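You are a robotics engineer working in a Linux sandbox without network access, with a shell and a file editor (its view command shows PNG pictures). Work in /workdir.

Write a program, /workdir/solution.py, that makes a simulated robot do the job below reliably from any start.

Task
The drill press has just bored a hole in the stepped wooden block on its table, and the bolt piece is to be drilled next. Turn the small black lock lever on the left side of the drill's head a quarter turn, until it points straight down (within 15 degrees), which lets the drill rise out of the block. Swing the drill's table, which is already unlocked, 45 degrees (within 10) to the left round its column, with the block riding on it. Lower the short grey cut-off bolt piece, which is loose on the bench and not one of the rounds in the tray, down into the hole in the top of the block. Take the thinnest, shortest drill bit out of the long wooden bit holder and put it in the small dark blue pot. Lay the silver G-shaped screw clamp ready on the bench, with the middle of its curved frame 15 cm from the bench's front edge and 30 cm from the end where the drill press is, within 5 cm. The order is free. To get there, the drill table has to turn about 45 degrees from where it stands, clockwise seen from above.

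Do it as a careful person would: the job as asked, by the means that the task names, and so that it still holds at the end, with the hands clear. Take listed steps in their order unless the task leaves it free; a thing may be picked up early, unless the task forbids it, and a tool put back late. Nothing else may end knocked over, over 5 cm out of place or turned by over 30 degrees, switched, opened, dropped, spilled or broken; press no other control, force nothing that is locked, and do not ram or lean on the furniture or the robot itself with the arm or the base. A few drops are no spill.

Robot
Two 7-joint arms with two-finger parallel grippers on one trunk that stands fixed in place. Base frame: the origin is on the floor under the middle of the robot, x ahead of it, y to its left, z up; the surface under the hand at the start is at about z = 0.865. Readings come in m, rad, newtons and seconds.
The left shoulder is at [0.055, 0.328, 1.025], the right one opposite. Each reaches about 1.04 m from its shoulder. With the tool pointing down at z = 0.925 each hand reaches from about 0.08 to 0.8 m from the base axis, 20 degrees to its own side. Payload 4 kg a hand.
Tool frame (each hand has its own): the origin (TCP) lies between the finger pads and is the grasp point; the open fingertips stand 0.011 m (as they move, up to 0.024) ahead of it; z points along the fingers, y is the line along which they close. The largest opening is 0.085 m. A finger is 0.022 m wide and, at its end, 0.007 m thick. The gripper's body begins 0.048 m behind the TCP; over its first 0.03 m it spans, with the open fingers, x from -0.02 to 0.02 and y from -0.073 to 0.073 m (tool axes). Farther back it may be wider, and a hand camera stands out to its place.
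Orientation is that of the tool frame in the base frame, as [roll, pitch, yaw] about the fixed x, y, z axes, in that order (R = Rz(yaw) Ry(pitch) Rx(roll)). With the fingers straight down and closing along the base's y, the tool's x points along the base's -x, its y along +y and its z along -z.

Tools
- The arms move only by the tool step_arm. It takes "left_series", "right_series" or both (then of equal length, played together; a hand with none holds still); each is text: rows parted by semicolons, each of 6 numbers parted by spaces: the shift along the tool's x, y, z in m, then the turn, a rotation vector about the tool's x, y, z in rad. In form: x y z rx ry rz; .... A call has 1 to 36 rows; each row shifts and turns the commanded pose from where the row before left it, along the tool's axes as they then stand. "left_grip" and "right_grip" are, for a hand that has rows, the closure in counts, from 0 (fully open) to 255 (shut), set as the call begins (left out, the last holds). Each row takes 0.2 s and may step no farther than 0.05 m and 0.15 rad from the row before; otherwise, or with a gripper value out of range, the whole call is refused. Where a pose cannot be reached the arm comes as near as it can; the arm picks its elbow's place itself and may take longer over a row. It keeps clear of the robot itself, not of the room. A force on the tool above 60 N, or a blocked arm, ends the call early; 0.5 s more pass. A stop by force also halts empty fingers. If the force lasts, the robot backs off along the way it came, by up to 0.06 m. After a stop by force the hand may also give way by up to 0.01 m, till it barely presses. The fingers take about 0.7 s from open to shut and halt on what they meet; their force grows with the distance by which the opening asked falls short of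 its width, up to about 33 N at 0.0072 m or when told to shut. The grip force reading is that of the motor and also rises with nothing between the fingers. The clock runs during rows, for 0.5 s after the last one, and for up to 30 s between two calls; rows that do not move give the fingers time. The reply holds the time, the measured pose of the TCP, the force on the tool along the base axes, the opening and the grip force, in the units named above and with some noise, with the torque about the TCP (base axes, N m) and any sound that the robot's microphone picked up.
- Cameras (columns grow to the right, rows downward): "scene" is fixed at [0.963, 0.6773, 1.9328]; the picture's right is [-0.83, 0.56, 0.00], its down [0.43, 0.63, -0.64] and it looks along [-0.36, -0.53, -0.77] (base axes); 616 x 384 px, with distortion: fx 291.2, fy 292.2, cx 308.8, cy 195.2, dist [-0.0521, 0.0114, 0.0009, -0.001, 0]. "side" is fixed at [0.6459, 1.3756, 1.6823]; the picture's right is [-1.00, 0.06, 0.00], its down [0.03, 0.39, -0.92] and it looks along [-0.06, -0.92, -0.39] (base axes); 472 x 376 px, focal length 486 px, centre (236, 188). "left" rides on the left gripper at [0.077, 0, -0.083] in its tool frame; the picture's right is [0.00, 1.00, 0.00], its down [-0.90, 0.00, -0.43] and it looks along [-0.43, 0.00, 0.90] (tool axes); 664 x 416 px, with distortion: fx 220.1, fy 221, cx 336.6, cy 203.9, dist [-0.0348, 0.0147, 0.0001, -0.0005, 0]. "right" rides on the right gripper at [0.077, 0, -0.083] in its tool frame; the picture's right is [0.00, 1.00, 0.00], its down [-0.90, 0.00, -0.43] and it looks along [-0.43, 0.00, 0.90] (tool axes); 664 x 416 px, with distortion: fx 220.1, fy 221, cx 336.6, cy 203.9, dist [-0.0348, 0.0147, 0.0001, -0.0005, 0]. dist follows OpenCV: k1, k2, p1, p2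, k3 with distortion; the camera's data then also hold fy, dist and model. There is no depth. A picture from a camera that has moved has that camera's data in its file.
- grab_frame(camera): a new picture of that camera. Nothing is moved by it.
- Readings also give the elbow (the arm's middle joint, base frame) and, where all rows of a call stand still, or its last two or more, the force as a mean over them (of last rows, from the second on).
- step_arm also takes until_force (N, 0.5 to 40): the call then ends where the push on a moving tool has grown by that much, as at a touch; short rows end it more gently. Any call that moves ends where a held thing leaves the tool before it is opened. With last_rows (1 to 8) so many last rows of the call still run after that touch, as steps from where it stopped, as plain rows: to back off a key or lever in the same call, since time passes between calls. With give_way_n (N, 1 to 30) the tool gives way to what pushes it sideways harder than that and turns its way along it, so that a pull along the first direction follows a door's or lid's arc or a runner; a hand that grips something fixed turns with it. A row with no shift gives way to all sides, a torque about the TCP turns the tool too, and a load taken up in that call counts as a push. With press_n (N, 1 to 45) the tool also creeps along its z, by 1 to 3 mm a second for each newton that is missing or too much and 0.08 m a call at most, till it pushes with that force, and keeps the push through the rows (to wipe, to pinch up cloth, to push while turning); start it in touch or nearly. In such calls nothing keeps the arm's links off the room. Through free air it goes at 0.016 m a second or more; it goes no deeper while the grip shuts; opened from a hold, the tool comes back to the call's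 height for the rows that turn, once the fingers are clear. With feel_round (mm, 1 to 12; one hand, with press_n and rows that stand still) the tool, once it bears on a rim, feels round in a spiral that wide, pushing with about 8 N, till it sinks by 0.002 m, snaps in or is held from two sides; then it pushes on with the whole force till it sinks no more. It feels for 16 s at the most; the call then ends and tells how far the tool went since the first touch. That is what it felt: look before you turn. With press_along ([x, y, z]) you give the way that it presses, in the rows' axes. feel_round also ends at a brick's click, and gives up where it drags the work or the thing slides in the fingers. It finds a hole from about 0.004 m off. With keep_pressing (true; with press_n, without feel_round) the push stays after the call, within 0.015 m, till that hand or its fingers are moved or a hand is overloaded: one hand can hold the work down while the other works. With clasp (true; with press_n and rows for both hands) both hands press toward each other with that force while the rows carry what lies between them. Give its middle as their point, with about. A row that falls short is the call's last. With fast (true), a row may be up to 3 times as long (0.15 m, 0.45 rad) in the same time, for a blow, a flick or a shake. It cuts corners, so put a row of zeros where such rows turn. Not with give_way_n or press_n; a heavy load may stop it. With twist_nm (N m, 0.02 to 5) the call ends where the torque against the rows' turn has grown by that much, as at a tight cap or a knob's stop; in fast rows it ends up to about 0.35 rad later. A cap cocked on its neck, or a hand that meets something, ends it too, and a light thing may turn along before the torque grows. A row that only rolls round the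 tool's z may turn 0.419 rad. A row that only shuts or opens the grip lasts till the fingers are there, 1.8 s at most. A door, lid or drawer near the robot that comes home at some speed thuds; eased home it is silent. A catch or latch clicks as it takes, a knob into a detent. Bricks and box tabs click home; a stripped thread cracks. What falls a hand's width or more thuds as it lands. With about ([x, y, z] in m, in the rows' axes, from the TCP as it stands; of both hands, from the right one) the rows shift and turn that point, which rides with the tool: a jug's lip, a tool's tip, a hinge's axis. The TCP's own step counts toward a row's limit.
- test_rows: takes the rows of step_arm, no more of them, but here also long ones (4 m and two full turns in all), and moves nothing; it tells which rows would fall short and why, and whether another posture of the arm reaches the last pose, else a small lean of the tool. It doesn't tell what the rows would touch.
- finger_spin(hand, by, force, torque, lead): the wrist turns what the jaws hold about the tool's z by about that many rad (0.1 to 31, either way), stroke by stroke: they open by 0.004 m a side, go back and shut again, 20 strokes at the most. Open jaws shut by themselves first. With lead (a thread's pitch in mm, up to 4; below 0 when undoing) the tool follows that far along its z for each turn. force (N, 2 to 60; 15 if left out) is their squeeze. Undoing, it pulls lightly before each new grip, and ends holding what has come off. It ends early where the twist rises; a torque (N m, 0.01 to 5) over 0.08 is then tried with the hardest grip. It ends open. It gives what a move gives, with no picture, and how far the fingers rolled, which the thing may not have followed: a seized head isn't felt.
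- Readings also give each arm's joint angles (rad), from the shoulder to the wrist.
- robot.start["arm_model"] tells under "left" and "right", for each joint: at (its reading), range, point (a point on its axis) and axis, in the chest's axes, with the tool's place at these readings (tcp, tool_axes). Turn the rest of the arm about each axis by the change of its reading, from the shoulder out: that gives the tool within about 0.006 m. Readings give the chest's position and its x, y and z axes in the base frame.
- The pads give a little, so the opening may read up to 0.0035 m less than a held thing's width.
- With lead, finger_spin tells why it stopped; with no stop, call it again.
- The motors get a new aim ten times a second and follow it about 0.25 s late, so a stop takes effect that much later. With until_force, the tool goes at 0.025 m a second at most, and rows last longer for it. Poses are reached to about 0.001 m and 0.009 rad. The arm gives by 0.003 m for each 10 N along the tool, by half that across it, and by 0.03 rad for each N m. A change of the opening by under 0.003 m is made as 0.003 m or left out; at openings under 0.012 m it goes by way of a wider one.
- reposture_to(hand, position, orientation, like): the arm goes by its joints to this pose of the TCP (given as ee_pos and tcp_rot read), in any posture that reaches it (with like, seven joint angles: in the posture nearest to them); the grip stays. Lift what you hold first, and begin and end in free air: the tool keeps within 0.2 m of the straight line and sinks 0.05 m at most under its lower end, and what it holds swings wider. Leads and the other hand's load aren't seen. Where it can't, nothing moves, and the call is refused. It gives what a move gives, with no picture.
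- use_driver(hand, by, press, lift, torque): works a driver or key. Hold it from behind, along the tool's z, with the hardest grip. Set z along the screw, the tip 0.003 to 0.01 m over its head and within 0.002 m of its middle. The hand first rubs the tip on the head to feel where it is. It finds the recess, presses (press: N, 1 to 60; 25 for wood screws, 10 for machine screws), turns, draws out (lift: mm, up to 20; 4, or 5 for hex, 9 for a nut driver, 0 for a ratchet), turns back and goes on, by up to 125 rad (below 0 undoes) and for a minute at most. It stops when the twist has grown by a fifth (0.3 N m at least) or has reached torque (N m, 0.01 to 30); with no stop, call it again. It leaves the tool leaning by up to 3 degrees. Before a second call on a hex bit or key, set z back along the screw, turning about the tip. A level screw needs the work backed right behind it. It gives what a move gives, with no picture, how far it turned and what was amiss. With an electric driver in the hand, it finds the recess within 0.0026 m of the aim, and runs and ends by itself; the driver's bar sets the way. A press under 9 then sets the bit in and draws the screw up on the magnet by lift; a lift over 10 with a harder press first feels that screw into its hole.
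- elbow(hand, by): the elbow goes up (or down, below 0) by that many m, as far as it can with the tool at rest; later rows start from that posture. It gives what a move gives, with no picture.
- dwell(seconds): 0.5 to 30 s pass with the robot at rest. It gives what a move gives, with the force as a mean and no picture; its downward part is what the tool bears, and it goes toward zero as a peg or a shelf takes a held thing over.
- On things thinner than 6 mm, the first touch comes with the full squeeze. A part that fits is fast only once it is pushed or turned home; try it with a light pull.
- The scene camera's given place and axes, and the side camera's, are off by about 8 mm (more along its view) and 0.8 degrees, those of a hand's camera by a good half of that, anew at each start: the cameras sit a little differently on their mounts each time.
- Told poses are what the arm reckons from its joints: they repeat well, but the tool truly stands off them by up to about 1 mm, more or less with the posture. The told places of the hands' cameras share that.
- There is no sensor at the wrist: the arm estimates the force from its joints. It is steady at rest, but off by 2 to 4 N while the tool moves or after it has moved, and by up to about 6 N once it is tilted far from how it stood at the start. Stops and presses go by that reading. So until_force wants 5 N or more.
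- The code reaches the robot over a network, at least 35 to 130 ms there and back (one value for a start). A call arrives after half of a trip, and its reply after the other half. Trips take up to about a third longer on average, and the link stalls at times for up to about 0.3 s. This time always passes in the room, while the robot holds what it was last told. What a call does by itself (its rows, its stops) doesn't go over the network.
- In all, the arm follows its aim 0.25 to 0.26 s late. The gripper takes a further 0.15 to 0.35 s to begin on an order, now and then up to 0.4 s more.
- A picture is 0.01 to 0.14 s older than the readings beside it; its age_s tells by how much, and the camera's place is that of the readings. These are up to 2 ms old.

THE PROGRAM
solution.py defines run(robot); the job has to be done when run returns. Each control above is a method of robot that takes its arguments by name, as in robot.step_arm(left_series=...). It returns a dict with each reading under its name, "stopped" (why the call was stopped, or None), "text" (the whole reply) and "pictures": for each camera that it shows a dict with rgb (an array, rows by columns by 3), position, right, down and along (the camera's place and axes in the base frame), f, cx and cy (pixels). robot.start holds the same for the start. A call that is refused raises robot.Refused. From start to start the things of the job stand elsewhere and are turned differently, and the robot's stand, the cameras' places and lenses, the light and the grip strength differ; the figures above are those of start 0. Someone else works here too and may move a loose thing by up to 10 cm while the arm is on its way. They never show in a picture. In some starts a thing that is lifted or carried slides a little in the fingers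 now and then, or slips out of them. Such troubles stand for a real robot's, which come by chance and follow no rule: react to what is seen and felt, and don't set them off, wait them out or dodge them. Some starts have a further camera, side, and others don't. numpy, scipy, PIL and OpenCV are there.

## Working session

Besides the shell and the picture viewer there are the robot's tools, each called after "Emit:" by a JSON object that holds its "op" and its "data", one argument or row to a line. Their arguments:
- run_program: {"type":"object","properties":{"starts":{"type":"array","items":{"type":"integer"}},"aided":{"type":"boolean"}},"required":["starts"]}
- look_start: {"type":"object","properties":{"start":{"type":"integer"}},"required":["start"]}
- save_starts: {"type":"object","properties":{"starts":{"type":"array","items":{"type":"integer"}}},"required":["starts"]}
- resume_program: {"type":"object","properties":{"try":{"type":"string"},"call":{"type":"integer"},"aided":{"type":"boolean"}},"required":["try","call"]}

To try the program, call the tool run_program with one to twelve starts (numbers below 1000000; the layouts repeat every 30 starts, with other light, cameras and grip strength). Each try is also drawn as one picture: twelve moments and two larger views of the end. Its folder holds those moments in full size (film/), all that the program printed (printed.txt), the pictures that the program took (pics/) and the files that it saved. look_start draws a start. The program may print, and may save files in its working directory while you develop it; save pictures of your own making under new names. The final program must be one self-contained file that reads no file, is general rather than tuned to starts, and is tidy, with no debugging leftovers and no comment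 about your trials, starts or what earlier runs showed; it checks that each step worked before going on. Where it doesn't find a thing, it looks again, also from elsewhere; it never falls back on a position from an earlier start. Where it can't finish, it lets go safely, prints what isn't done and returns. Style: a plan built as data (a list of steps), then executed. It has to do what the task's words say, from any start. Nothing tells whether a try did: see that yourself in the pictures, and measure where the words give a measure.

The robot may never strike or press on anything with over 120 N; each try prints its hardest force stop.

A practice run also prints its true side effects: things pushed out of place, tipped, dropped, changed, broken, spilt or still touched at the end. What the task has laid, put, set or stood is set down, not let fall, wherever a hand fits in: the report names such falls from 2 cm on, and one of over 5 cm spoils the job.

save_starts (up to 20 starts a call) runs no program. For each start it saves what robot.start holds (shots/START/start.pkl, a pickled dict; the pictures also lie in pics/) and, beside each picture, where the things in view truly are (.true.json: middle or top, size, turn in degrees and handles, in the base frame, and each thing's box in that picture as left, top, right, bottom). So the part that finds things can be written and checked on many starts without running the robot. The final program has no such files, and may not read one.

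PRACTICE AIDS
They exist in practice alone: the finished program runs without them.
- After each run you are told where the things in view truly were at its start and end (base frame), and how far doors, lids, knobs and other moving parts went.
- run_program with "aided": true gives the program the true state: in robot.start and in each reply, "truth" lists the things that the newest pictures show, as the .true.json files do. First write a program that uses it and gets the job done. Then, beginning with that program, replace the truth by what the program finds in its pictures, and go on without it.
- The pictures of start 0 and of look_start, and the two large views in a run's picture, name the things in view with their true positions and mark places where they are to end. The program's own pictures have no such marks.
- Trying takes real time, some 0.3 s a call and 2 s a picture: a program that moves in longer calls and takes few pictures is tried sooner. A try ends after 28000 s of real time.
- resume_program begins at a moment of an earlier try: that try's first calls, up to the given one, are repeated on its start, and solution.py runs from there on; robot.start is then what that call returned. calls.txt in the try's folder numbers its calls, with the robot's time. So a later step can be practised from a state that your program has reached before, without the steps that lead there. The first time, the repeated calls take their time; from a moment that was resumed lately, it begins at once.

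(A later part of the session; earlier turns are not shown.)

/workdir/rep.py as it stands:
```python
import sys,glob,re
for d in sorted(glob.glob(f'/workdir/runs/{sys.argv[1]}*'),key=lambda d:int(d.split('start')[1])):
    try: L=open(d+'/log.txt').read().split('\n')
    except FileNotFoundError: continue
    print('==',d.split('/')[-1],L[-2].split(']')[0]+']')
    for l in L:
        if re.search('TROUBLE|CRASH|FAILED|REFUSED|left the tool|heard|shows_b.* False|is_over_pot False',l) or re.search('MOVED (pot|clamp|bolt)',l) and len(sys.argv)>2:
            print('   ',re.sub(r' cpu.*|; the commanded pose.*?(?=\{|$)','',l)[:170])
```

Emit:
{"op": "run_program", "data": {
  "starts": [11,12,13,14,15],
  "aided": true
}}

```text
start 11: the program ran to its end; ended at 713 s after 371 calls; force stops 0; side effects: none; picture: runs/034_start11/film.png
truly, at the start (base frame, m): quill lock lever middle [0.66, -0.353, 1.272], turned to 90.0 degrees (shut 0.0, open 90.0); drill table middle [0.726, -0.397, 0.978], turned to 0.0 degrees (shut 0.0, open 60.0); cut-off bolt piece middle [0.593, -0.157, 0.878], turned -41.0 degrees; holding block bore top [0.702, -0.411, 1.009], turned -90.0 degrees; 3 mm drill bit middle [0.96, 0.336, 0.903], turned 30.0 degrees; dip pot middle [0.866, -0.015, 0.89], turned -172.0 degrees; rusty screw clamp middle [0.602, 0.045, 0.877], turned -90.0 degrees; workbench top [0.7, 0.44, 0.865], turned -90.0 degrees; start button middle [0.639, -0.397, 1.289], slid to -0.0 (shut 0.0, open 0.004); stop button middle [0.642, -0.435, 1.289], slid to -0.0 (shut 0.0, open 0.004); speed dial middle [0.632, -0.417, 1.319], turned to -0.0 degrees (shut 0.0, open 220.0); vice screw middle [0.62, 0.269, 0.908], turned to -0.0 degrees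 (shut -4200.0, open 3540.0); chuck sleeve middle [0.702, -0.411, 1.155], turned to 0.0 degrees (shut -290.0, open 700.0); 9.5 mm drill bit middle [0.702, -0.411, 1.089], turned -90.0 degrees; vice jaw middle [0.62, 0.36, 0.897], slid to -0.0 (shut -0.035, open 0.03); chuck collar middle [0.702, -0.411, 1.179], turned to -0.0 degrees (shut 0.0, open 360.0)
truly, at the end (base frame, m): quill lock lever middle [0.685, -0.351, 1.247], turned to -0.0 degrees (shut 0.0, open 90.0); drill table middle [0.758, -0.324, 0.978], turned to 44.6 degrees (shut 0.0, open 60.0); cut-off bolt piece middle [0.723, -0.319, 1.023], turned 100.0 degrees; holding block bore top [0.722, -0.319, 1.009], turned -135.0 degrees; dip pot middle [0.866, -0.015, 0.89], turned -172.0 degrees; rusty screw clamp middle [0.388, -0.184, 0.877], turned -90.0 degrees; workbench top [0.7, 0.44, 0.865], turned -90.0 degrees; stop button middle [0.642, -0.435, 1.289], slid to -0.0 (shut 0.0, open 0.004); pine offcut middle [0.6, 0.59, 0.875], turned -78.0 degrees; speed dial middle [0.632, -0.417, 1.319], turned to -0.0 degrees (shut 0.0, open 220.0); start button middle [0.639, -0.397, 1.289], slid to -0.0 (shut 0.0, open 0.004); chuck sleeve middle [0.702, -0.411, 1.191], turned to 0.0 degrees (shut -290.0, open 700.0); chuck collar middle [0.702, -0.411, 1.215], turned to -0.0 degrees (shut 0.0, open 360.0); pine packer middle [0.69, 0.58, 0.881], turned -98.0 degrees; 9.5 mm drill bit middle [0.702, -0.411, 1.125], turned -90.0 degrees; feed handle middle [0.742, -0.493, 1.298], turned to -121.3 degrees (shut -122.0, open 48.0)
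truly, parts that move: quill lock lever turns from 0 (shut) to 90 (open) degrees: 90 at the start, -0 to 90 on the way, -0 at the end; drill table turns from 0 (shut) to 60 (open) degrees: 0 at the start, 0 to 44.6 on the way, 44.6 at the end; start button slides from 0 (shut) to 4 (open) mm: -0 at the start, -0 to -0 on the way, -0 at the end; stop button slides from 0 (shut) to 4 (open) mm: -0 at the start, -0 to -0 on the way, -0 at the end; speed dial turns from 0 (shut) to 220 (open) degrees: -0 at the start, -0 to -0 on the way, -0 at the end; vice screw turns from -4200 (shut) to 3540 (open) degrees: -0 at the start, -0 to -0 on the way, -0 at the end; chuck sleeve turns from -290 (shut) to 700 (open) degrees: 0 at the start, 0 to 0 on the way, 0 at the end; vice jaw slides from -35 (shut) to 30 (open) mm: -0 at the start, -0 to -0 on the way, -0 at the end
lower the bolt into the hole: the bolt does not go into the hole
lower the bolt into the hole: the bolt does not go into the hole
lower the bolt into the hole: the bolt does not go into the hole
undone []

start 12: the program ran to its end; ended at 420 s after 217 calls; force stops 0; side effects: none; picture: runs/034_start12/film.png
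truly, at the start (base frame, m): quill lock lever middle [0.61, -0.203, 1.272], turned to 90.0 degrees (shut 0.0, open 90.0); drill table middle [0.676, -0.247, 0.978], turned to 0.0 degrees (shut 0.0, open 60.0); cut-off bolt piece middle [0.475, -0.062, 0.878], turned 25.0 degrees; holding block bore top [0.652, -0.261, 1.009], turned -90.0 degrees; 3 mm drill bit middle [0.91, 0.486, 0.903], turned 30.0 degrees; dip pot middle [0.678, 0.19, 0.89], turned -100.0 degrees; rusty screw clamp middle [0.552, 0.195, 0.877], turned -90.0 degrees; workbench top [0.65, 0.59, 0.865], turned -90.0 degrees; chuck sleeve middle [0.652, -0.261, 1.155], turned to 0.0 degrees (shut -290.0, open 700.0); speed dial middle [0.582, -0.267, 1.319], turned to -0.0 degrees (shut 0.0, open 220.0); 9.5 mm drill bit middle [0.652, -0.261, 1.089], turned -90.0 degrees; chuck collar middle [0.652, -0.261, 1.179], turned to -0.0 degrees (shut 0.0, open 360.0); vice screw middle [0.57, 0.419, 0.908], turned to -0.0 degrees (shut -4200.0, open 3540.0); quill middle [0.652, -0.261, 1.256], slid to -0.0 (shut -0.036, open 0.014); split holding block middle [0.652, -0.255, 1.01], turned -90.0 degrees; clamp pad middle [0.515, 0.184, 0.877], slid to 0.0 (shut -0.034, open 0.058)
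truly, at the end (base frame, m): quill lock lever middle [0.635, -0.201, 1.247], turned to -0.0 degrees (shut 0.0, open 90.0); drill table middle [0.71, -0.172, 0.978], turned to 45.9 degrees (shut 0.0, open 60.0); holding block bore top [0.687, -0.168, 1.009], turned -135.0 degrees; dip pot middle [0.678, 0.19, 0.89], turned -100.0 degrees; rusty screw clamp middle [0.341, -0.037, 0.877], turned -90.0 degrees; workbench top [0.65, 0.59, 0.865], turned -90.0 degrees; pine offcut middle [0.55, 0.74, 0.875], turned -78.0 degrees; vice jaw middle [0.57, 0.51, 0.897], slid to -0.0 (shut -0.035, open 0.03); drill vice middle [0.57, 0.497, 0.893], turned -90.0 degrees; vice screw middle [0.57, 0.419, 0.908], turned to -0.0 degrees (shut -4200.0, open 3540.0); pine packer middle [0.64, 0.73, 0.881], turned -98.0 degrees
truly, parts that move: quill lock lever turns from 0 (shut) to 90 (open) degrees: 90 at the start, -0 to 90 on the way, -0 at the end; drill table turns from 0 (shut) to 60 (open) degrees: 0 at the start, 0 to 45.9 on the way, 45.9 at the end; chuck sleeve turns from -290 (shut) to 700 (open) degrees: 0 at the start, 0 to 0 on the way, 0 at the end; speed dial turns from 0 (shut) to 220 (open) degrees: -0 at the start, -0 to -0 on the way, -0 at the end; chuck collar turns from 0 (shut) to 360 (open) degrees: -0 at the start, -0 to -0 on the way, -0 at the end; vice screw turns from -4200 (shut) to 3540 (open) degrees: -0 at the start, -0 to -0 on the way, -0 at the end; quill slides from -36 (shut) to 14 (open) mm: -0 at the start, -36 to -0 on the way, -36 at the end; clamp pad slides from -34 (shut) to 58 (open) mm: 0 at the start, 0 to 0 on the way, 0 at the end
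undone []

start 13: the program ran to its end; ended at 681 s after 349 calls; force stops 0; side effects: none; picture: runs/034_start13/film.png
truly, at the start (base frame, m): quill lock lever middle [0.61, -0.303, 1.272], turned to 90.0 degrees (shut 0.0, open 90.0); drill table middle [0.676, -0.347, 0.978], turned to 0.0 degrees (shut 0.0, open 60.0); cut-off bolt piece middle [0.349, -0.202, 0.878], turned -71.0 degrees; holding block bore top [0.652, -0.361, 1.009], turned -90.0 degrees; 3 mm drill bit middle [0.91, 0.386, 0.903], turned 30.0 degrees; dip pot middle [0.816, -0.09, 0.89], turned -26.0 degrees; rusty screw clamp middle [0.552, 0.095, 0.877], turned -90.0 degrees; workbench top [0.65, 0.49, 0.865], turned -90.0 degrees; start button middle [0.589, -0.347, 1.289], slid to -0.0 (shut 0.0, open 0.004); chuck sleeve middle [0.652, -0.361, 1.155], turned to 0.0 degrees (shut -290.0, open 700.0); 9.5 mm drill bit middle [0.652, -0.361, 1.089], turned -90.0 degrees; chuck collar middle [0.652, -0.361, 1.179], turned to -0.0 degrees (shut 0.0, open 360.0); speed dial middle [0.582, -0.367, 1.319], turned to -0.0 degrees (shut 0.0, open 220.0); vice screw middle [0.57, 0.319, 0.908], turned to -0.0 degrees (shut -4200.0, open 3540.0); split holding block middle [0.652, -0.355, 1.01], turned -90.0 degrees; quill middle [0.652, -0.361, 1.256], slid to -0.0 (shut -0.036, open 0.014)
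truly, at the end (base frame, m): quill lock lever middle [0.635, -0.301, 1.247], turned to -0.0 degrees (shut 0.0, open 90.0); drill table middle [0.708, -0.274, 0.978], turned to 44.5 degrees (shut 0.0, open 60.0); holding block bore top [0.678, -0.296, 1.009], turned -132.0 degrees; dip pot middle [0.816, -0.09, 0.89], turned -26.0 degrees; rusty screw clamp middle [0.342, -0.141, 0.877], turned -78.0 degrees; workbench top [0.65, 0.49, 0.865], turned -90.0 degrees; pine offcut middle [0.55, 0.64, 0.875], turned -78.0 degrees; speed dial middle [0.582, -0.367, 1.319], turned to -0.0 degrees (shut 0.0, open 220.0); start button middle [0.589, -0.347, 1.289], slid to -0.0 (shut 0.0, open 0.004); feed handle middle [0.692, -0.443, 1.298], turned to -121.3 degrees (shut -122.0, open 48.0); pine packer middle [0.64, 0.63, 0.881], turned -98.0 degrees; chuck sleeve middle [0.652, -0.361, 1.191], turned to 0.0 degrees (shut -290.0, open 700.0); chuck collar middle [0.652, -0.361, 1.215], turned to -0.0 degrees (shut 0.0, open 360.0); 9.5 mm drill bit middle [0.652, -0.361, 1.125], turned -90.0 degrees; vice jaw middle [0.57, 0.41, 0.897], slid to -0.0 (shut -0.035, open 0.03); quill middle [0.652, -0.361, 1.292], slid to -0.036 (shut -0.036, open 0.014)
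truly, parts that move: quill lock lever turns from 0 (shut) to 90 (open) degrees: 90 at the start, -0 to 90 on the way, -0 at the end; drill table turns from 0 (shut) to 60 (open) degrees: 0 at the start, 0 to 44.5 on the way, 44.5 at the end; start button slides from 0 (shut) to 4 (open) mm: -0 at the start, -0 to -0 on the way, -0 at the end; chuck sleeve turns from -290 (shut) to 700 (open) degrees: 0 at the start, 0 to 0 on the way, 0 at the end; chuck collar turns from 0 (shut) to 360 (open) degrees: -0 at the start, -0 to -0 on the way, -0 at the end; speed dial turns from 0 (shut) to 220 (open) degrees: -0 at the start, -0 to -0 on the way, -0 at the end; vice screw turns from -4200 (shut) to 3540 (open) degrees: -0 at the start, -0 to -0 on the way, -0 at the end; quill slides from -36 (shut) to 14 (open) mm: -0 at the start, -36 to -0 on the way, -36 at the end
lower the bolt into the hole: the bolt does not go into the hole
lower the bolt into the hole: the bolt does not go into the hole
lay the clamp ready: the clamp did not come between the fingers
undone []

start 14: the program ran to its end; ended at 819 s after 405 calls; force stops 0; side effects: none; picture: runs/034_start14/film.png
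truly, at the start (base frame, m): quill lock lever middle [0.61, -0.303, 1.272], turned to 90.0 degrees (shut 0.0, open 90.0); drill table middle [0.676, -0.347, 0.978], turned to 0.0 degrees (shut 0.0, open 60.0); cut-off bolt piece middle [0.348, -0.095, 0.878], turned -74.0 degrees; holding block bore top [0.652, -0.361, 1.009], turned -90.0 degrees; 3 mm drill bit middle [0.91, 0.386, 0.903], turned 30.0 degrees; dip pot middle [0.814, 0.14, 0.89], turned 25.0 degrees; rusty screw clamp middle [0.544, 0.097, 0.877], turned -86.0 degrees; workbench top [0.65, 0.49, 0.865], turned -90.0 degrees; start button middle [0.589, -0.347, 1.289], slid to -0.0 (shut 0.0, open 0.004); chuck sleeve middle [0.652, -0.361, 1.155], turned to 0.0 degrees (shut -290.0, open 700.0); 9.5 mm drill bit middle [0.652, -0.361, 1.089], turned -90.0 degrees; chuck collar middle [0.652, -0.361, 1.179], turned to -0.0 degrees (shut 0.0, open 360.0); speed dial middle [0.582, -0.367, 1.319], turned to -0.0 degrees (shut 0.0, open 220.0); vice screw middle [0.57, 0.319, 0.908], turned to -0.0 degrees (shut -4200.0, open 3540.0); split holding block middle [0.652, -0.355, 1.01], turned -90.0 degrees; quill middle [0.652, -0.361, 1.256], slid to -0.0 (shut -0.036, open 0.014)
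truly, at the end (base frame, m): quill lock lever middle [0.635, -0.301, 1.247], turned to -0.0 degrees (shut 0.0, open 90.0); drill table middle [0.709, -0.273, 0.978], turned to 45.1 degrees (shut 0.0, open 60.0); holding block bore top [0.695, -0.268, 1.009], turned -134.0 degrees; dip pot middle [0.814, 0.14, 0.89], turned 25.0 degrees; rusty screw clamp middle [0.341, -0.138, 0.877], turned -85.0 degrees; workbench top [0.65, 0.49, 0.865], turned -90.0 degrees; pine offcut middle [0.55, 0.64, 0.875], turned -78.0 degrees; speed dial middle [0.582, -0.367, 1.319], turned to -0.0 degrees (shut 0.0, open 220.0); start button middle [0.589, -0.347, 1.289], slid to -0.0 (shut 0.0, open 0.004); feed handle middle [0.692, -0.443, 1.298], turned to -121.3 degrees (shut -122.0, open 48.0); chuck sleeve middle [0.652, -0.361, 1.191], turned to 0.0 degrees (shut -290.0, open 700.0); chuck collar middle [0.652, -0.361, 1.215], turned to -0.0 degrees (shut 0.0, open 360.0); 9.5 mm drill bit middle [0.652, -0.361, 1.125], turned -90.0 degrees; pine packer middle [0.64, 0.63, 0.881], turned -98.0 degrees; quill middle [0.652, -0.361, 1.292], slid to -0.036 (shut -0.036, open 0.014); vice jaw middle [0.57, 0.41, 0.897], slid to -0.0 (shut -0.035, open 0.03)
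truly, parts that move: quill lock lever turns from 0 (shut) to 90 (open) degrees: 90 at the start, -0 to 90 on the way, -0 at the end; drill table turns from 0 (shut) to 60 (open) degrees: 0 at the start, 0 to 45.2 on the way, 45.1 at the end; start button slides from 0 (shut) to 4 (open) mm: -0 at the start, -0 to -0 on the way, -0 at the end; chuck sleeve turns from -290 (shut) to 700 (open) degrees: 0 at the start, 0 to 0 on the way, 0 at the end; chuck collar turns from 0 (shut) to 360 (open) degrees: -0 at the start, -0 to -0 on the way, -0 at the end; speed dial turns from 0 (shut) to 220 (open) degrees: -0 at the start, -0 to -0 on the way, -0 at the end; vice screw turns from -4200 (shut) to 3540 (open) degrees: -0 at the start, -0 to -0 on the way, -0 at the end; quill slides from -36 (shut) to 14 (open) mm: -0 at the start, -36 to -0 on the way, -36 at the end
lower the bolt into the hole: the bolt does not go into the hole
lower the bolt into the hole: the bolt slipped out of the fingers
lower the bolt into the hole: the bolt does not go into the hole
lower the bolt into the hole: the bolt does not go into the hole
undone []

start 15: the program ran to its end; ended at 568 s after 277 calls; force stops 0; side effects: none; picture: runs/034_start15/film.png
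truly, at the start (base frame, m): quill lock lever middle [0.61, -0.253, 1.272], turned to 90.0 degrees (shut 0.0, open 90.0); drill table middle [0.676, -0.297, 0.978], turned to 0.0 degrees (shut 0.0, open 60.0); cut-off bolt piece middle [0.425, 0.046, 0.878], turned -143.0 degrees; holding block bore top [0.652, -0.311, 1.009], turned -90.0 degrees; 3 mm drill bit middle [0.91, 0.436, 0.903], turned 30.0 degrees; dip pot middle [1.017, 0.059, 0.89], turned -13.0 degrees; rusty screw clamp middle [0.551, 0.211, 0.877], turned -93.0 degrees; workbench top [0.65, 0.54, 0.865], turned -90.0 degrees; start button middle [0.589, -0.297, 1.289], slid to -0.0 (shut 0.0, open 0.004); chuck sleeve middle [0.652, -0.311, 1.155], turned to 0.0 degrees (shut -290.0, open 700.0); 9.5 mm drill bit middle [0.652, -0.311, 1.089], turned -90.0 degrees; speed dial middle [0.582, -0.317, 1.319], turned to -0.0 degrees (shut 0.0, open 220.0); chuck collar middle [0.652, -0.311, 1.179], turned to -0.0 degrees (shut 0.0, open 360.0); vice screw middle [0.57, 0.369, 0.908], turned to -0.0 degrees (shut -4200.0, open 3540.0); quill middle [0.652, -0.311, 1.256], slid to -0.0 (shut -0.036, open 0.014); split holding block middle [0.652, -0.305, 1.01], turned -90.0 degrees
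truly, at the end (base frame, m): quill lock lever middle [0.635, -0.251, 1.247], turned to -0.0 degrees (shut 0.0, open 90.0); drill table middle [0.709, -0.223, 0.978], turned to 45.1 degrees (shut 0.0, open 60.0); holding block bore top [0.679, -0.209, 1.009], turned -135.0 degrees; dip pot middle [1.017, 0.059, 0.89], turned -13.0 degrees; rusty screw clamp middle [0.339, -0.087, 0.877], turned -92.0 degrees; workbench top [0.65, 0.54, 0.865], turned -90.0 degrees; pine offcut middle [0.55, 0.69, 0.875], turned -78.0 degrees; pine packer middle [0.64, 0.68, 0.881], turned -98.0 degrees; vice jaw middle [0.57, 0.46, 0.897], slid to -0.0 (shut -0.035, open 0.03); pine strip middle [0.72, 0.7, 0.871], turned -86.0 degrees; speed dial middle [0.582, -0.317, 1.319], turned to -0.0 degrees (shut 0.0, open 220.0); feed handle middle [0.692, -0.393, 1.298], turned to -121.3 degrees (shut -122.0, open 48.0); drill vice middle [0.57, 0.447, 0.893], turned -90.0 degrees; start button middle [0.589, -0.297, 1.289], slid to -0.0 (shut 0.0, open 0.004); chuck sleeve middle [0.652, -0.311, 1.191], turned to 0.0 degrees (shut -290.0, open 700.0); chuck collar middle [0.652, -0.311, 1.215], turned to -0.0 degrees (shut 0.0, open 360.0)
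truly, parts that move: quill lock lever turns from 0 (shut) to 90 (open) degrees: 90 at the start, -0 to 90 on the way, -0 at the end; drill table turns from 0 (shut) to 60 (open) degrees: 0 at the start, 0 to 45.1 on the way, 45.1 at the end; start button slides from 0 (shut) to 4 (open) mm: -0 at the start, -0 to -0 on the way, -0 at the end; chuck sleeve turns from -290 (shut) to 700 (open) degrees: 0 at the start, 0 to 0 on the way, 0 at the end; speed dial turns from 0 (shut) to 220 (open) degrees: -0 at the start, -0 to -0 on the way, -0 at the end; chuck collar turns from 0 (shut) to 360 (open) degrees: -0 at the start, -0 to -0 on the way, -0 at the end; vice screw turns from -4200 (shut) to 3540 (open) degrees: -0 at the start, -0 to -0 on the way, -0 at the end; quill slides from -36 (shut) to 14 (open) mm: -0 at the start, -36 to -0 on the way, -36 at the end
lower the bolt into the hole: the bolt does not go into the hole
undone []
```

```bash
cd /workdir && python3 rep.py 034 && grep -h rss runs/034*/log.txt; awk '/===== lower the bolt/{c++} c==1' runs/034_start11/log.txt | sed -e 's/ cpu.*//' | cut -c1-200 | head -90
```

```text
== 034_start11 [371 713s]
    [128 257s] TROUBLE the bolt does not go into the hole
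    [178 356s] TROUBLE the bolt does not go into the hole
    [228 453s] TROUBLE the bolt does not go into the hole
    [324 629s]   shows_bit False
== 034_start12 [217 420s]
== 034_start13 [349 681s]
    [130 261s] TROUBLE the bolt does not go into the hole
    [185 376s] TROUBLE the bolt does not go into the hole
    [270 533s] step l [0.8652 0.2988 1.0589] F [-0.2 -1.3  1. ] w 0.0029 f22  stopped in row 3 (left hand): the held thing left the tool{'stopped in row 3 (left hand)': 'the 
    [308 603s]   recheck FAILED
    [309 606s] TROUBLE the clamp did not come between the fingers
== 034_start14 [405 819s]
    [137 286s] TROUBLE the bolt does not go into the hole
    [169 358s] step r [ 0.5456 -0.1851  0.9863] F [-0.2 -0.1  0.5] w 0.0000 f19  stopped in row 8 (right hand): the held thing left the tool{'stopped in row 8 (right hand)': 
    [169 358s] TROUBLE the bolt slipped out of the fingers
    [217 467s] TROUBLE the bolt does not go into the hole
    [270 577s] TROUBLE the bolt does not go into the hole
== 034_start15 [277 568s]
    [136 296s] TROUBLE the bolt does not go into the hole
[371 713s] rss 498 cpu 105.012991945
[217 420s] rss 444 cpu 77.275438129
[349 681s] rss 489 cpu 116.823902259
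[405 819s] rss 501 cpu 138.71182844
[277 568s] rss 473 cpu 97.529841328
[94 183s] ===== lower the bolt into the hole
[94 183s]   best_hold bolt ('right', 50)
[95 188s] step r [ 0.7012 -0.2634  1.0819] F [-2.6 -0.5 -1.4] w 0.0316 f0 {'right_grip': 160}  
[96 192s] step r [ 0.5752 -0.1071  0.9583] F [-0.9 -0.2 -0.4] w 0.0316 f0   
[97 192s] step r [ 0.5736 -0.1074  0.958 ] F [-2.4 -0.1 -2. ] w 0.0316 f0   
[97 192s]   reach r 30 ways az -72 p 50 cost 0.0 q [ 1.2  1.1  1.2  1.1 -0.2  1.5 -1.5]
[99 193s] look insert_bolt/pick/pick/is_still_there
[99 193s]   fit 0.99 d=[2.  1.1 0. ] 0.0
[99 193s]   fit 0.93 d=[-0.7 -0.2  0. ] 0.0
[99 193s]   likeness 0.99
[99 193s]   recheck ok
[99 193s]   note bolt [ 0.5917 -0.1567  0.865 ] 0.0  err [-1.3  0.3] true [ 0.593 -0.157  0.878] yaw -41.0 tilt 0
[100 199s] step r [ 0.5892 -0.1505  0.9041] F [-1.7  0.8  0.3] w 0.0316 f0 {'until_force': 9}  
[102 200s] look insert_bolt/pick/pick/is_still_there
[102 200s]   fit 0.95 d=[-0.4 -0.1  0. ] 0.0
[102 200s]   fit 0.90 d=[ 0.2 -0.5  0. ] 0.0
[102 200s]   likeness 1.00
[102 200s]   recheck ok
[102 200s]   note bolt [ 0.5916 -0.1574  0.865 ] 0.0  err [-1.4 -0.4] true [ 0.593 -0.157  0.878] yaw -41.0 tilt 0
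[103 202s] step r [ 0.5894 -0.1496  0.9041] F [-1.5  0.9 -1.4] w 0.0093 f42 {'right_grip': 255}  
[104 204s]   HELD bolt [-10.  -0.  25.] vs foot [ 0. -1. 13.] tilt 0 yaw -40.0 w 0.0093 T 
[104 204s] step r [ 0.5891 -0.1499  0.9491] F [-0.3  0.4 -2.7] w 0.0093 f42   
[105 207s]   HELD bolt [-10.  -0.  25.] vs foot [ 1. -0. 14.] tilt 0 yaw -13.0 w 0.0093 T 
[105 207s] step r [ 0.704  -0.2903  1.0845] F [-1.6 -0.9 -1.8] w 0.0093 f42   
[106 208s]   HELD bolt [-10.   1.  25.] vs foot [ 0. -1. 14.] tilt 0 yaw -13.0 w 0.0093 T 
[106 208s] step r [ 0.7035 -0.2908  1.0844] F [-2.1  0.4 -2.9] w 0.0093 f42   
[106 208s]   reach r 24 ways az -45 p 50 cost 0.0 q [ 0.9  0.7  1.1  1.2 -0.1  1.  -0.8]
[107 209s]   HELD bolt [-10.   1.  25.] vs foot [ 0. -1. 14.] tilt 0 yaw -13.0 w 0.0093 T 
[108 209s]   HELD bolt [-10.   1.  25.] vs foot [ 0. -1. 14.] tilt 0 yaw -13.0 w 0.0093 T 
[108 209s] look insert_bolt
[108 209s]   fit 0.72 d=[0.  0.5 0. ] -0.7
[108 209s]   note block [ 0.7301 -0.317   1.033 ] -44.9  err [-0.9 -0. ] true [ 0.731 -0.317  1.009] yaw -135.0 tilt None
[109 212s]   HELD bolt [-11.  -0.  25.] vs foot [-3.  3. 12.] tilt 22 yaw -11.0 w 0.0093 T 
[109 212s] step r [ 0.7165 -0.3038  1.0733] F [-1.6 -1.6 -3.5] w 0.0093 f42   
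[110 216s]   HELD bolt [-10.  -0.  25.] vs foot [-3.  3. 13.] tilt 23 yaw -11.0 w 0.0093 T 
[110 216s] step r [ 0.7137 -0.301   1.0658] F [ 0.9 -1.7  0.2] w 0.0093 f42   
[111 221s]   HELD bolt [-9.  0. 26.] vs foot [ 1. -1. 14.] tilt 12 yaw -12.0 w 0.0093 T 
[111 221s] step r [ 0.7187 -0.3057  1.0714] F [-2.3 -0.2 -1.3] w 0.0093 f42 {'until_force': 9} stopped in row 20 (right hand): the force on the tool changed by as much as was asked; the commanded pose
[111 221s]   note block [ 0.7251 -0.3118  1.033 ] -44.9  err [-1.9  3.2] true [ 0.727 -0.315  1.009] yaw -136.0 tilt None
[112 222s]   HELD bolt [-9.  1. 25.] vs foot [ 1. -1. 14.] tilt 12 yaw -12.0 w 0.0093 T 
[112 222s] step r [ 0.7191 -0.3064  1.0858] F [-0.9 -0.3 -2.2] w 0.0093 f41   
[113 223s]   HELD bolt [-9.  1. 25.] vs foot [ 1. -1. 14.] tilt 10 yaw -12.0 w 0.0093 T 
[113 223s] step r [ 0.6978 -0.285   1.0844] F [-0.8 -1.3 -2. ] w 0.0093 f43   
[114 224s]   HELD bolt [-9.  0. 25.] vs foot [ 1. -2. 14.] tilt 9 yaw -12.0 w 0.0093 T 
[114 224s] step r [ 0.6987 -0.2854  1.0861] F [-0.7  0.  -2.9] w 0.0093 f42   
[114 224s]   reach r 24 ways az -45 p 50 cost 0.0 q [ 0.9  0.7  1.1  1.2 -0.1  1.  -0.8]
[115 225s]   HELD bolt [-9.  0. 26.] vs foot [ 1. -2. 13.] tilt 9 yaw -12.0 w 0.0093 T 
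[116 225s]   HELD bolt [-9.  0. 26.] vs foot [ 1. -2. 13.] tilt 9 yaw -12.0 w 0.0093 T 
[116 225s] look insert_bolt
[116 225s]   fit 0.75 d=[ 1.1 -3.5  0. ] -1.2
[116 225s]   note block [ 0.7262 -0.3154  1.033 ] -46.1  err [-1.8 -0.4] true [ 0.728 -0.315  1.009] yaw -135.0 tilt None
[117 229s]   HELD bolt [-10.  -0.  26.] vs foot [-2.  3. 13.] tilt 32 yaw -8.0 w 0.0093 T 
[117 229s] step r [ 0.7118 -0.3013  1.0725] F [-0.7 -0.8 -2.7] w 0.0093 f42   
[118 232s]   HELD bolt [-10.  -0.  25.] vs foot [-3.  3. 13.] tilt 32 yaw -8.0 w 0.0093 T 
[118 232s] step r [ 0.7105 -0.2986  1.0644] F [-2.  -0.4 -1.6] w 0.0093 f42   
[119 238s]   HELD bolt [-8.  0. 26.] vs foot [ 2. -2. 14.] tilt 8 yaw -12.0 w 0.0093 T 
[119 238s] step r [ 0.717  -0.308   1.0716] F [-1.5  0.4 -1.8] w 0.0093 f41 {'until_force': 9} stopped in row 26 (right hand): the force on the tool changed by as much as was asked; the commanded pose
[119 238s]   note block [ 0.7208 -0.3116  1.033 ] -46.1  err [-3.2  3.4] true [ 0.724 -0.315  1.009] yaw -136.0 tilt None
[120 240s]   HELD bolt [-9.  0. 26.] vs foot [ 2. -2. 14.] tilt 8 yaw -12.0 w 0.0093 T 
[120 240s] step r [ 0.7183 -0.309   1.0851] F [-1.2 -1.  -3.8] w 0.0093 f42   
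[121 241s]   HELD bolt [-9.  0. 25.] vs foot [ 1. -2. 14.] tilt 11 yaw -12.0 w 0.0093 T 
[121 241s] step r [ 0.6937 -0.286   1.0851] F [-0.2 -0.5 -1.9] w 0.0093 f42   
[122 242s]   HELD bolt [-9. -0. 26.] vs foot [ 2. -2. 13.] tilt 11 yaw -12.0 w 0.0093 T 
[122 242s] step r [ 0.694 -0.283  1.086] F [-2.1 -1.1 -2.1] w 0.0093 f42   
[122 242s]   reach r 24 ways az -45 p 50 cost 0.0 q [ 0.9  0.7  1.   1.2 -0.1  1.  -0.9]
[123 243s]   HELD bolt [-9. -0. 26.] vs foot [ 2. -2. 13.] tilt 11 yaw -12.0 w 0.0093 T 
[124 243s]   HELD bolt [-9. -0. 26.] vs foot [ 2. -2. 13.] tilt 11 yaw -12.0 w 0.0093 T 
[124 243s] look insert_bolt
[124 243s]   fit 0.71 d=[ 3.5 -4.1  0. ] -0.4
[124 243s]   note block [ 0.7243 -0.3157  1.033 ] -46.6  err [-1.7 -0.7] true [ 0.726 -0.315  1.009] yaw -135.0 tilt None
[125 246s]   HELD bolt [-9.  0. 25.] vs foot [-3.  3. 14.] tilt 34 yaw -7.0 w 0.0093 T 
[125 246s] step r [ 0.7105 -0.3019  1.0716] F [-2.1 -0.4 -2.2] w 0.0093 f42   
[126 250s]   HELD bolt [-9.  0. 26.] vs foot [-3.  2. 13.] tilt 33 yaw -8.0 w 0.0093 T 
[126 250s] step r [ 0.7083 -0.2987  1.0652] F [-0.3  0.  -1.7] w 0.0093 f42   
[127 256s]   HELD bolt [-9. -0. 26.] vs foot [ 2. -2. 14.] tilt 10 yaw -12.0 w 0.0093 T 
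[127 256s] step r [ 0.7146 -0.3071  1.072 ] F [-1.8  0.4 -1.6] w 0.0093 f42 {'until_force': 9} stopped in row 24 (right hand): the force on the tool changed by as much as was asked; the commanded pose
[127 256s]   note block [ 0.7189 -0.311   1.033 ] -46.6  err [-3.1  4. ] true [ 0.722 -0.315  1.009] yaw -136.0 tilt None
[128 257s]   HELD bolt [-9. -0. 26.] vs foot [ 2. -2. 14.] tilt 10 yaw -12.0 w 0.0093 T 
[128 257s] step r [ 0.7148 -0.3074  1.087 ] F [-1.3 -0.1 -1.9] w 0.0093 f42   
[128 257s] TROUBLE the bolt does not go into the hole
[129 259s]   HELD bolt [-8.  0. 26.] vs foot [ 2. -2. 14.] tilt 10 yaw -12.0 w 0.0093 T 
[129 259s] step r [ 0.6715 -0.2647  1.1656] F [-0.8 -1.8 -3.4] w 0.0093 f42   
[130 262s]   HELD bolt [-10.   0.  26.] vs foot [ 2.  0. 13.] tilt 12 yaw 46.0 w 0.0093 T 
[130 262s] step r [ 0.5377 -0.2376  0.9494] F [ 0.4 -2.9 -2.7] w 0.0093 f42   
[131 262s]   HELD bolt [-10.   0.  27.] vs foot [ 2.  0. 13.] tilt 12 yaw 46.0 w 0.0093 T 
[131 262s] step r [ 0.5382 -0.2359  0.9487] F [-1.1 -1.1 -1.2] w 0.0093 f42   
[131 262s]   reach r 120 ways az 12 p 50 cost 0.0 q [ 0.1  0.2 -0.1  2.3  0.  -0.   0. ]
[132 265s]   HELD bolt [-9. -0. 26.] vs foot [ 2.  1. 13.] tilt 12 yaw 46.0 w 0.0093 T 
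[132 265s] step r [ 0.5376 -0.2354  0.9102] F [ 0.5 -1.3 -0.3] w 0.0093 f42 {'until_force': 9}  
[133 267s]   HELD bolt [-10.  -0.  26.] vs foot [ 2.  1. 13.] tilt 12 yaw 46.0 w 0.0093 T 
```

```bash
cd /workdir && cat exp3.py; for s in 12 13 14 15; do echo == $s; grep -A9 "look insert_bolt$" runs/034_start$s/log.txt | grep -E "note block|HELD|step" | sed -e 's/ cpu.*//; s/stopped in \(row [0-9]*\).*/STOP \1/; s/ w 0.009. T//; s/\[[0-9]* [0-9]*s\] *//' | cut -c1-120 | head -30; done
```

```text
from exp2 import *
def hook(arm,mouth,az,sb,tilt):
    hold=arm.hold; side=np.sign(tilt); u=side*heading(az); v=heading(az+90); R=about_up(az); log=[]
    low=hold.foot+BOLT_RADIUS*side*heading(0)@aim(0,hold.pitch)+sb@aim(az,hold.pitch)
    def pose(out,aside,z,t):
        axes=aim(az,hold.pitch+t*tilt)
        return mouth+(out*u+aside*v+z*UP)/1000-axes@low,axes
    edge=lambda: arm.place+arm.axes@low
    def rel(n): log.append('%s %s F%s%s'%(n,((edge()-mouth)@R*1000).round(1),(arm.read('force')@R).round(0)[2],'!'*bool(arm.cell.reading['stopped'])))
    arm.glide(pose(2,0,4,1),pace=0.01)
    arm.glide(*[pose(*p) for p in((2,0,-2.5,1),(3,1.5,-3,1),(4.5,-1.5,-3.3,1),(6,0,-3.5,1))],pace=0.001,contact=True); rel('hooked')
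    arm.glide(*[pose(*p) for p in((9.5,0,-4.2,.55),(12,0,-5,.1),(12,0,-6.5,-.2),(12,0,-12,0))],pace=0.004,contact=True,until_force=9); rel('end')
    log.append(str(arm.cell.reading['stopped'])[:18])
    if arm.foot[2]-mouth[2]<-0.007: arm.shift(-0.007*u+0.002*UP,pace=0.002)
    return arm.foot[2]-mouth[2]-0.002,' | '.join(log)
def level(robot):
    cell,arm,est,az=setup(robot,'021_start64','right'); hold=arm.hold=HOLDS['bolt'][1][0]; R=about_up(az)
    est=np.array([0.6812,-0.3672,1.033]); print(hold.pitch,hold.foot)
    for dx,dy in[(0,0),(0,1),(0,-1),(1.5,0),(-1.5,0),(0,2),(0,-2),(0,0)]:
        arm.glide(hold.pose(est+0.01*UP-0.05*heading(az),az),pace=0.01); arm.look(); T=cell.truth; est=at_height(np.array(T['holding block bore']['top']),1.033)
        pre='%s tilt %s in tool %s'%((dx,dy),T['cut-off bolt piece']['tilt'],((T['cut-off bolt piece']['centre']-arm.place)@arm.axes*1000).round(0))
        d,log=hook(arm,est+R@[dx/1000,dy/1000,0],az,np.zeros(3),22); print('IN    ' if d<-0.009 else 'FAILED',pre,log)
        arm.shift((est[2]+0.01-arm.foot[2])*UP,pace=0.004)
def run(robot):
    t=-22
    if robot.start['left_grip_width']>0.02: return level(robot)
    trials(robot,'021_start66','left',[(0,0,t)]*2+[(0,1,t),(0,-1,t),(1,0,t),(-1,0,t),(0,1.7,t),(0,-1.7,t),(0,0,t)],how=hook)
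== 12
note block [ 0.6839 -0.1634  1.033 ] -42.3  err [0.9 1.6] true [ 0.683 -0.165  1.009] yaw -136.0 tilt None
HELD bolt [-11.   1.  25.] vs foot [-3.  3. 13.] tilt 22 yaw 37.0 
step l [ 0.6752 -0.1475  1.0742] F [ 0.4  0.7 -1. ] w 0.0092 f40   
HELD bolt [-12.   0.  25.] vs foot [-2.  4. 13.] tilt 22 yaw 36.0 
step l [ 0.6722 -0.1454  1.0669] F [ 1.2 -0.7  2.1] w 0.0092 f40   
HELD bolt [-10.   0.  26.] vs foot [ 1. -2. 14.] tilt 1 yaw 38.0 
step l [ 0.6769 -0.1507  1.0623] F [1.3 0.3 1.6] w 0.0092 f39 {'until_force': 9}  
== 13
note block [ 0.6801 -0.2684  1.033 ] -44.6  err [-0.9 -1.4] true [ 0.681 -0.267  1.009] yaw -134.0 tilt None
HELD bolt [-10.   1.  25.] vs foot [-5.  4. 11.] tilt 21 yaw -70.0 
step r [ 0.6644 -0.253   1.0707] F [-0.3 -1.   1.6] w 0.0096 f26   
HELD bolt [-9.  1. 26.] vs foot [-5.  4. 12.] tilt 26 yaw -70.0 
step r [ 0.6632 -0.2513  1.0651] F [ 0.8 -2.1  4.4] w 0.0096 f26   
HELD bolt [-6.  1. 27.] vs foot [ 2. -3. 14.] tilt 25 yaw -70.0 
step r [ 0.6674 -0.2566  1.0702] F [-0.3 -0.1  0.3] w 0.0096 f26 {'until_force': 9} STOP row 27
note block [ 0.6732 -0.2622  1.033 ] -44.6  err [-4.8  5.8] true [ 0.678 -0.268  1.009] yaw -135.0 tilt None
note block [ 0.6777 -0.2688  1.033 ] -44.8  err [-0.3 -0.8] true [ 0.678 -0.268  1.009] yaw -135.0 tilt None
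HELD bolt [-6.  1. 26.] vs foot [-3.  2. 15.] tilt 51 yaw -79.0 
step r [ 0.6618 -0.2539  1.0712] F [-0.6 -0.1  0.1] w 0.0096 f26   
HELD bolt [-5.  1. 26.] vs foot [-3.  2. 15.] tilt 51 yaw -79.0 
step r [ 0.6605 -0.2498  1.0629] F [ 0.4 -2.4  0.6] w 0.0096 f26   
HELD bolt [-5.  1. 26.] vs foot [ 2. -3. 15.] tilt 31 yaw -71.0 
step r [ 0.6662 -0.2574  1.0693] F [-2.5  0.4  0.3] w 0.0096 f26 {'until_force': 9} STOP row 26
note block [ 0.672  -0.2631  1.033 ] -44.8  err [-6.   6.9] true [ 0.678 -0.27   1.009] yaw -134.0 tilt None
note block [ 0.6783 -0.2722  1.033 ] -44.0  err [-0.7 -0.2] true [ 0.679 -0.272  1.009] yaw -134.0 tilt None
HELD bolt [-6.  0. 26.] vs foot [-3.  2. 15.] tilt 57 yaw -82.0 
step r [ 0.6629 -0.2572  1.0703] F [-0.3 -0.3  1. ] w 0.0096 f26   
HELD bolt [-5.  1. 26.] vs foot [-3.  2. 15.] tilt 57 yaw -82.0 
step r [ 0.6599 -0.2538  1.0641] F [ 0.4 -2.3 -0.1] w 0.0096 f26   
HELD bolt [-5.  0. 27.] vs foot [ 2. -3. 15.] tilt 35 yaw -72.0 
step r [ 0.6676 -0.261   1.0686] F [-1.5  0.2  3.2] w 0.0096 f26 {'until_force': 9} STOP row 27
note block [ 0.6739 -0.2672  1.033 ] -44.0  err [-6.1  6.8] true [ 0.68  -0.274  1.009] yaw -133.0 tilt None
note block [ 0.6781 -0.2765  1.033 ] -42.8  err [-1.9 -0.5] true [ 0.68  -0.276  1.009] yaw -133.0 tilt None
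HELD bolt [-9.  0. 22.] vs foot [ 2. -5. 12.] tilt 158 yaw -139.0 
step r [ 0.6727 -0.2658  1.0707] F [-0.5 -0.1  0.9] w 0.0093 f26   
HELD bolt [-10.  -0.  21.] vs foot [ 2. -4. 12.] tilt 156 yaw -140.0 
step r [ 0.6737 -0.2699  1.0638] F [0.1 0.6 4.8] w 0.0093 f26   
HELD bolt [-8. -1. 20.] vs foot [ 0.  1. 15.] tilt 165 yaw -140.0 
== 14
note block [ 0.681  -0.2654  1.033 ] -44.9  err [-1.   0.6] true [ 0.682 -0.266  1.009] yaw -135.0 tilt None
HELD bolt [-8. -1. 26.] vs foot [-2.  4. 14.] tilt 22 yaw -36.0 
step l [ 0.671  -0.2479  1.0722] F [-2.1 -1.3 -2.9] w 0.0097 f23   
HELD bolt [-9. -1. 26.] vs foot [-2.  4. 13.] tilt 22 yaw -36.0 
step l [ 0.6692 -0.2443  1.0646] F [-2.3 -2.6 -2.1] w 0.0097 f23   
HELD bolt [-7. -1. 26.] vs foot [ 2. -2. 14.] tilt 10 yaw -37.0 
step l [ 0.6727 -0.2527  1.0712] F [-1.9 -0.8 -0.4] w 0.0097 f23 {'until_force': 9} STOP row 25
note block [ 0.6758 -0.259   1.033 ] -44.9  err [-4.2  4. ] true [ 0.68  -0.263  1.009] yaw -137.0 tilt None
note block [ 0.6784 -0.2613  1.033 ] -46.4  err [-1.6  0.7] true [ 0.68  -0.262  1.009] yaw -137.0 tilt None
HELD bolt [-7. -1. 27.] vs foot [-1.  3. 14.] tilt 35 yaw -32.0 
step l [ 0.669  -0.2431  1.0727] F [-1.8 -2.2 -2.8] w 0.0097 f23   
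HELD bolt [-7. -1. 26.] vs foot [-1.  3. 15.] tilt 35 yaw -32.0 
step l [ 0.6661 -0.2401  1.0641] F [-1.9 -3.4 -2.4] w 0.0097 f23   
HELD bolt [-7. -1. 26.] vs foot [ 2. -3. 15.] tilt 16 yaw -35.0 
step l [ 0.6699 -0.2493  1.0706] F [-2.4 -1.8 -1.5] w 0.0097 f23 {'until_force': 9} STOP row 27
note block [ 0.6735 -0.2554  1.033 ] -46.4  err [-4.5  5.6] true [ 0.678 -0.261  1.009] yaw -137.0 tilt None
note block [ 0.6779 -0.2606  1.033 ] -46.5  err [-1.1  0.4] true [ 0.679 -0.261  1.009] yaw -137.0 tilt None
HELD bolt [-6. -1. 26.] vs foot [-0.  3. 16.] tilt 41 yaw -30.0 
step l [ 0.6687 -0.2418  1.0715] F [-2.7 -2.5 -2.3] w 0.0097 f22   
HELD bolt [-6. -0. 27.] vs foot [-1.  2. 16.] tilt 41 yaw -29.0 
step l [ 0.6653 -0.24    1.0644] F [-1.9 -3.7 -3.3] w 0.0097 f23   
HELD bolt [-5. -1. 27.] vs foot [ 3. -4. 15.] tilt 20 yaw -34.0 
step l [ 0.671  -0.2478  1.0698] F [-2.6 -0.7 -0.1] w 0.0097 f23 {'until_force': 9} STOP row 27
note block [ 0.6747 -0.2541  1.033 ] -46.5  err [-5.3  6.9] true [ 0.68  -0.261  1.009] yaw -137.0 tilt None
note block [ 0.68   -0.2614  1.033 ] -43.9  err [0.  1.6] true [ 0.68  -0.263  1.009] yaw -137.0 tilt None
HELD bolt [-13.  -0.  23.] vs foot [ 3. -5. 10.] tilt 160 yaw 133.0 
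step r [ 0.6748 -0.2511  1.0712] F [-0.2  1.2  0.3] w 0.0091 f23   
HELD bolt [-12.  -0.  24.] vs foot [ 4. -6. 10.] tilt 159 yaw 133.0 
step r [ 0.6764 -0.2554  1.067 ] F [-0.6  1.6  7.2] w 0.0091 f23   
HELD bolt [-10.  -0.  17.] vs foot [-2.  5. 14.] tilt 159 yaw 130.0 
== 15
note block [ 0.6815 -0.2177  1.033 ] -44.8  err [-0.5 -1.7] true [ 0.682 -0.216  1.009] yaw -135.0 tilt None
HELD bolt [-14.  -2.  24.] vs foot [-2.  8. 10.] tilt 21 yaw -58.0 
step l [ 0.6715 -0.2005  1.0725] F [0.7 2.5 2.4] w 0.0095 f26   
HELD bolt [-13.  -2.  25.] vs foot [-1.  7. 10.] tilt 23 yaw -58.0 
step l [ 0.6703 -0.1985  1.0681] F [-1.1  1.4  7.9] w 0.0095 f26   
HELD bolt [-11.  -1.  25.] vs foot [ 1.  0. 13.] tilt 24 yaw -56.0 
step l [ 0.6742 -0.2035  1.0711] F [-0.8  0.8  2.2] w 0.0095 f26 {'until_force': 9} STOP row 28
note block [ 0.6782 -0.2101  1.033 ] -44.8  err [-2.8  3.9] true [ 0.681 -0.214  1.009] yaw -135.0 tilt None
note block [ 0.6814 -0.2155  1.033 ] -44.7  err [ 0.4 -1.5] true [ 0.681 -0.214  1.009] yaw -136.0 tilt None
HELD bolt [-11.  -2.  25.] vs foot [-1.  6. 12.] tilt 46 yaw -55.0 
step l [ 0.672  -0.1979  1.0716] F [-0.7  3.   3.5] w 0.0095 f26   
HELD bolt [-11.  -2.  24.] vs foot [-2.  6. 13.] tilt 47 yaw -53.0 
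step l [ 0.6695 -0.1942  1.0649] F [-0.4  1.9  5.3] w 0.0095 f26   
HELD bolt [-10.  -1.  25.] vs foot [ 1.  0. 14.] tilt 26 yaw -54.0 
step l [ 0.674  -0.2034  1.0705] F [ 1.9  1.4 12.1] w 0.0095 f26 {'until_force': 9}  
note block [ 0.6783 -0.2104  1.033 ] -44.7  err [-3.7  3.6] true [ 0.682 -0.214  1.009] yaw -135.0 tilt None
note block [ 0.6811 -0.2154  1.033 ] -44.3  err [ 0.1 -1.4] true [ 0.681 -0.214  1.009] yaw -135.0 tilt None
HELD bolt [-11.  -2.  24.] vs foot [-1.  6. 13.] tilt 47 yaw -52.0 
step l [ 0.6712 -0.1985  1.0728] F [0.  3.3 3. ] w 0.0095 f26   
HELD bolt [-11.  -2.  24.] vs foot [-1.  6. 13.] tilt 49 yaw -50.0 
step l [ 0.6691 -0.1951  1.0649] F [-1.8  0.6  5.7] w 0.0092 f26   
HELD bolt [-10.  -2.  24.] vs foot [ 1.  1. 14.] tilt 30 yaw -51.0 
step l [ 0.6734 -0.2019  1.0702] F [-1.8  2.6 11.4] w 0.0092 f26 {'until_force': 9}  
note block [ 0.6778 -0.2087  1.033 ] -44.3  err [-4.2  4.3] true [ 0.682 -0.213  1.009] yaw -135.0 tilt None
note block [ 0.6804 -0.213   1.033 ] -44.8  err [-1.6  0. ] true [ 0.682 -0.213  1.009] yaw -136.0 tilt None
HELD bolt [-8. -0. 23.] vs foot [ 4. -7. 15.] tilt 21 yaw 83.0 
step r [ 0.6753 -0.2035  1.0724] F [2.1 3.1 1.5] w 0.0092 f26   
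HELD bolt [-9. -1. 22.] vs foot [ 4. -6. 15.] tilt 21 yaw 83.0 
step r [ 0.6769 -0.2084  1.0665] F [-1.1  3.7  3.3] w 0.0092 f25   
HELD bolt [-8. -0. 23.] vs foot [ 3. -5. 16.] tilt 15 yaw 84.0 
```

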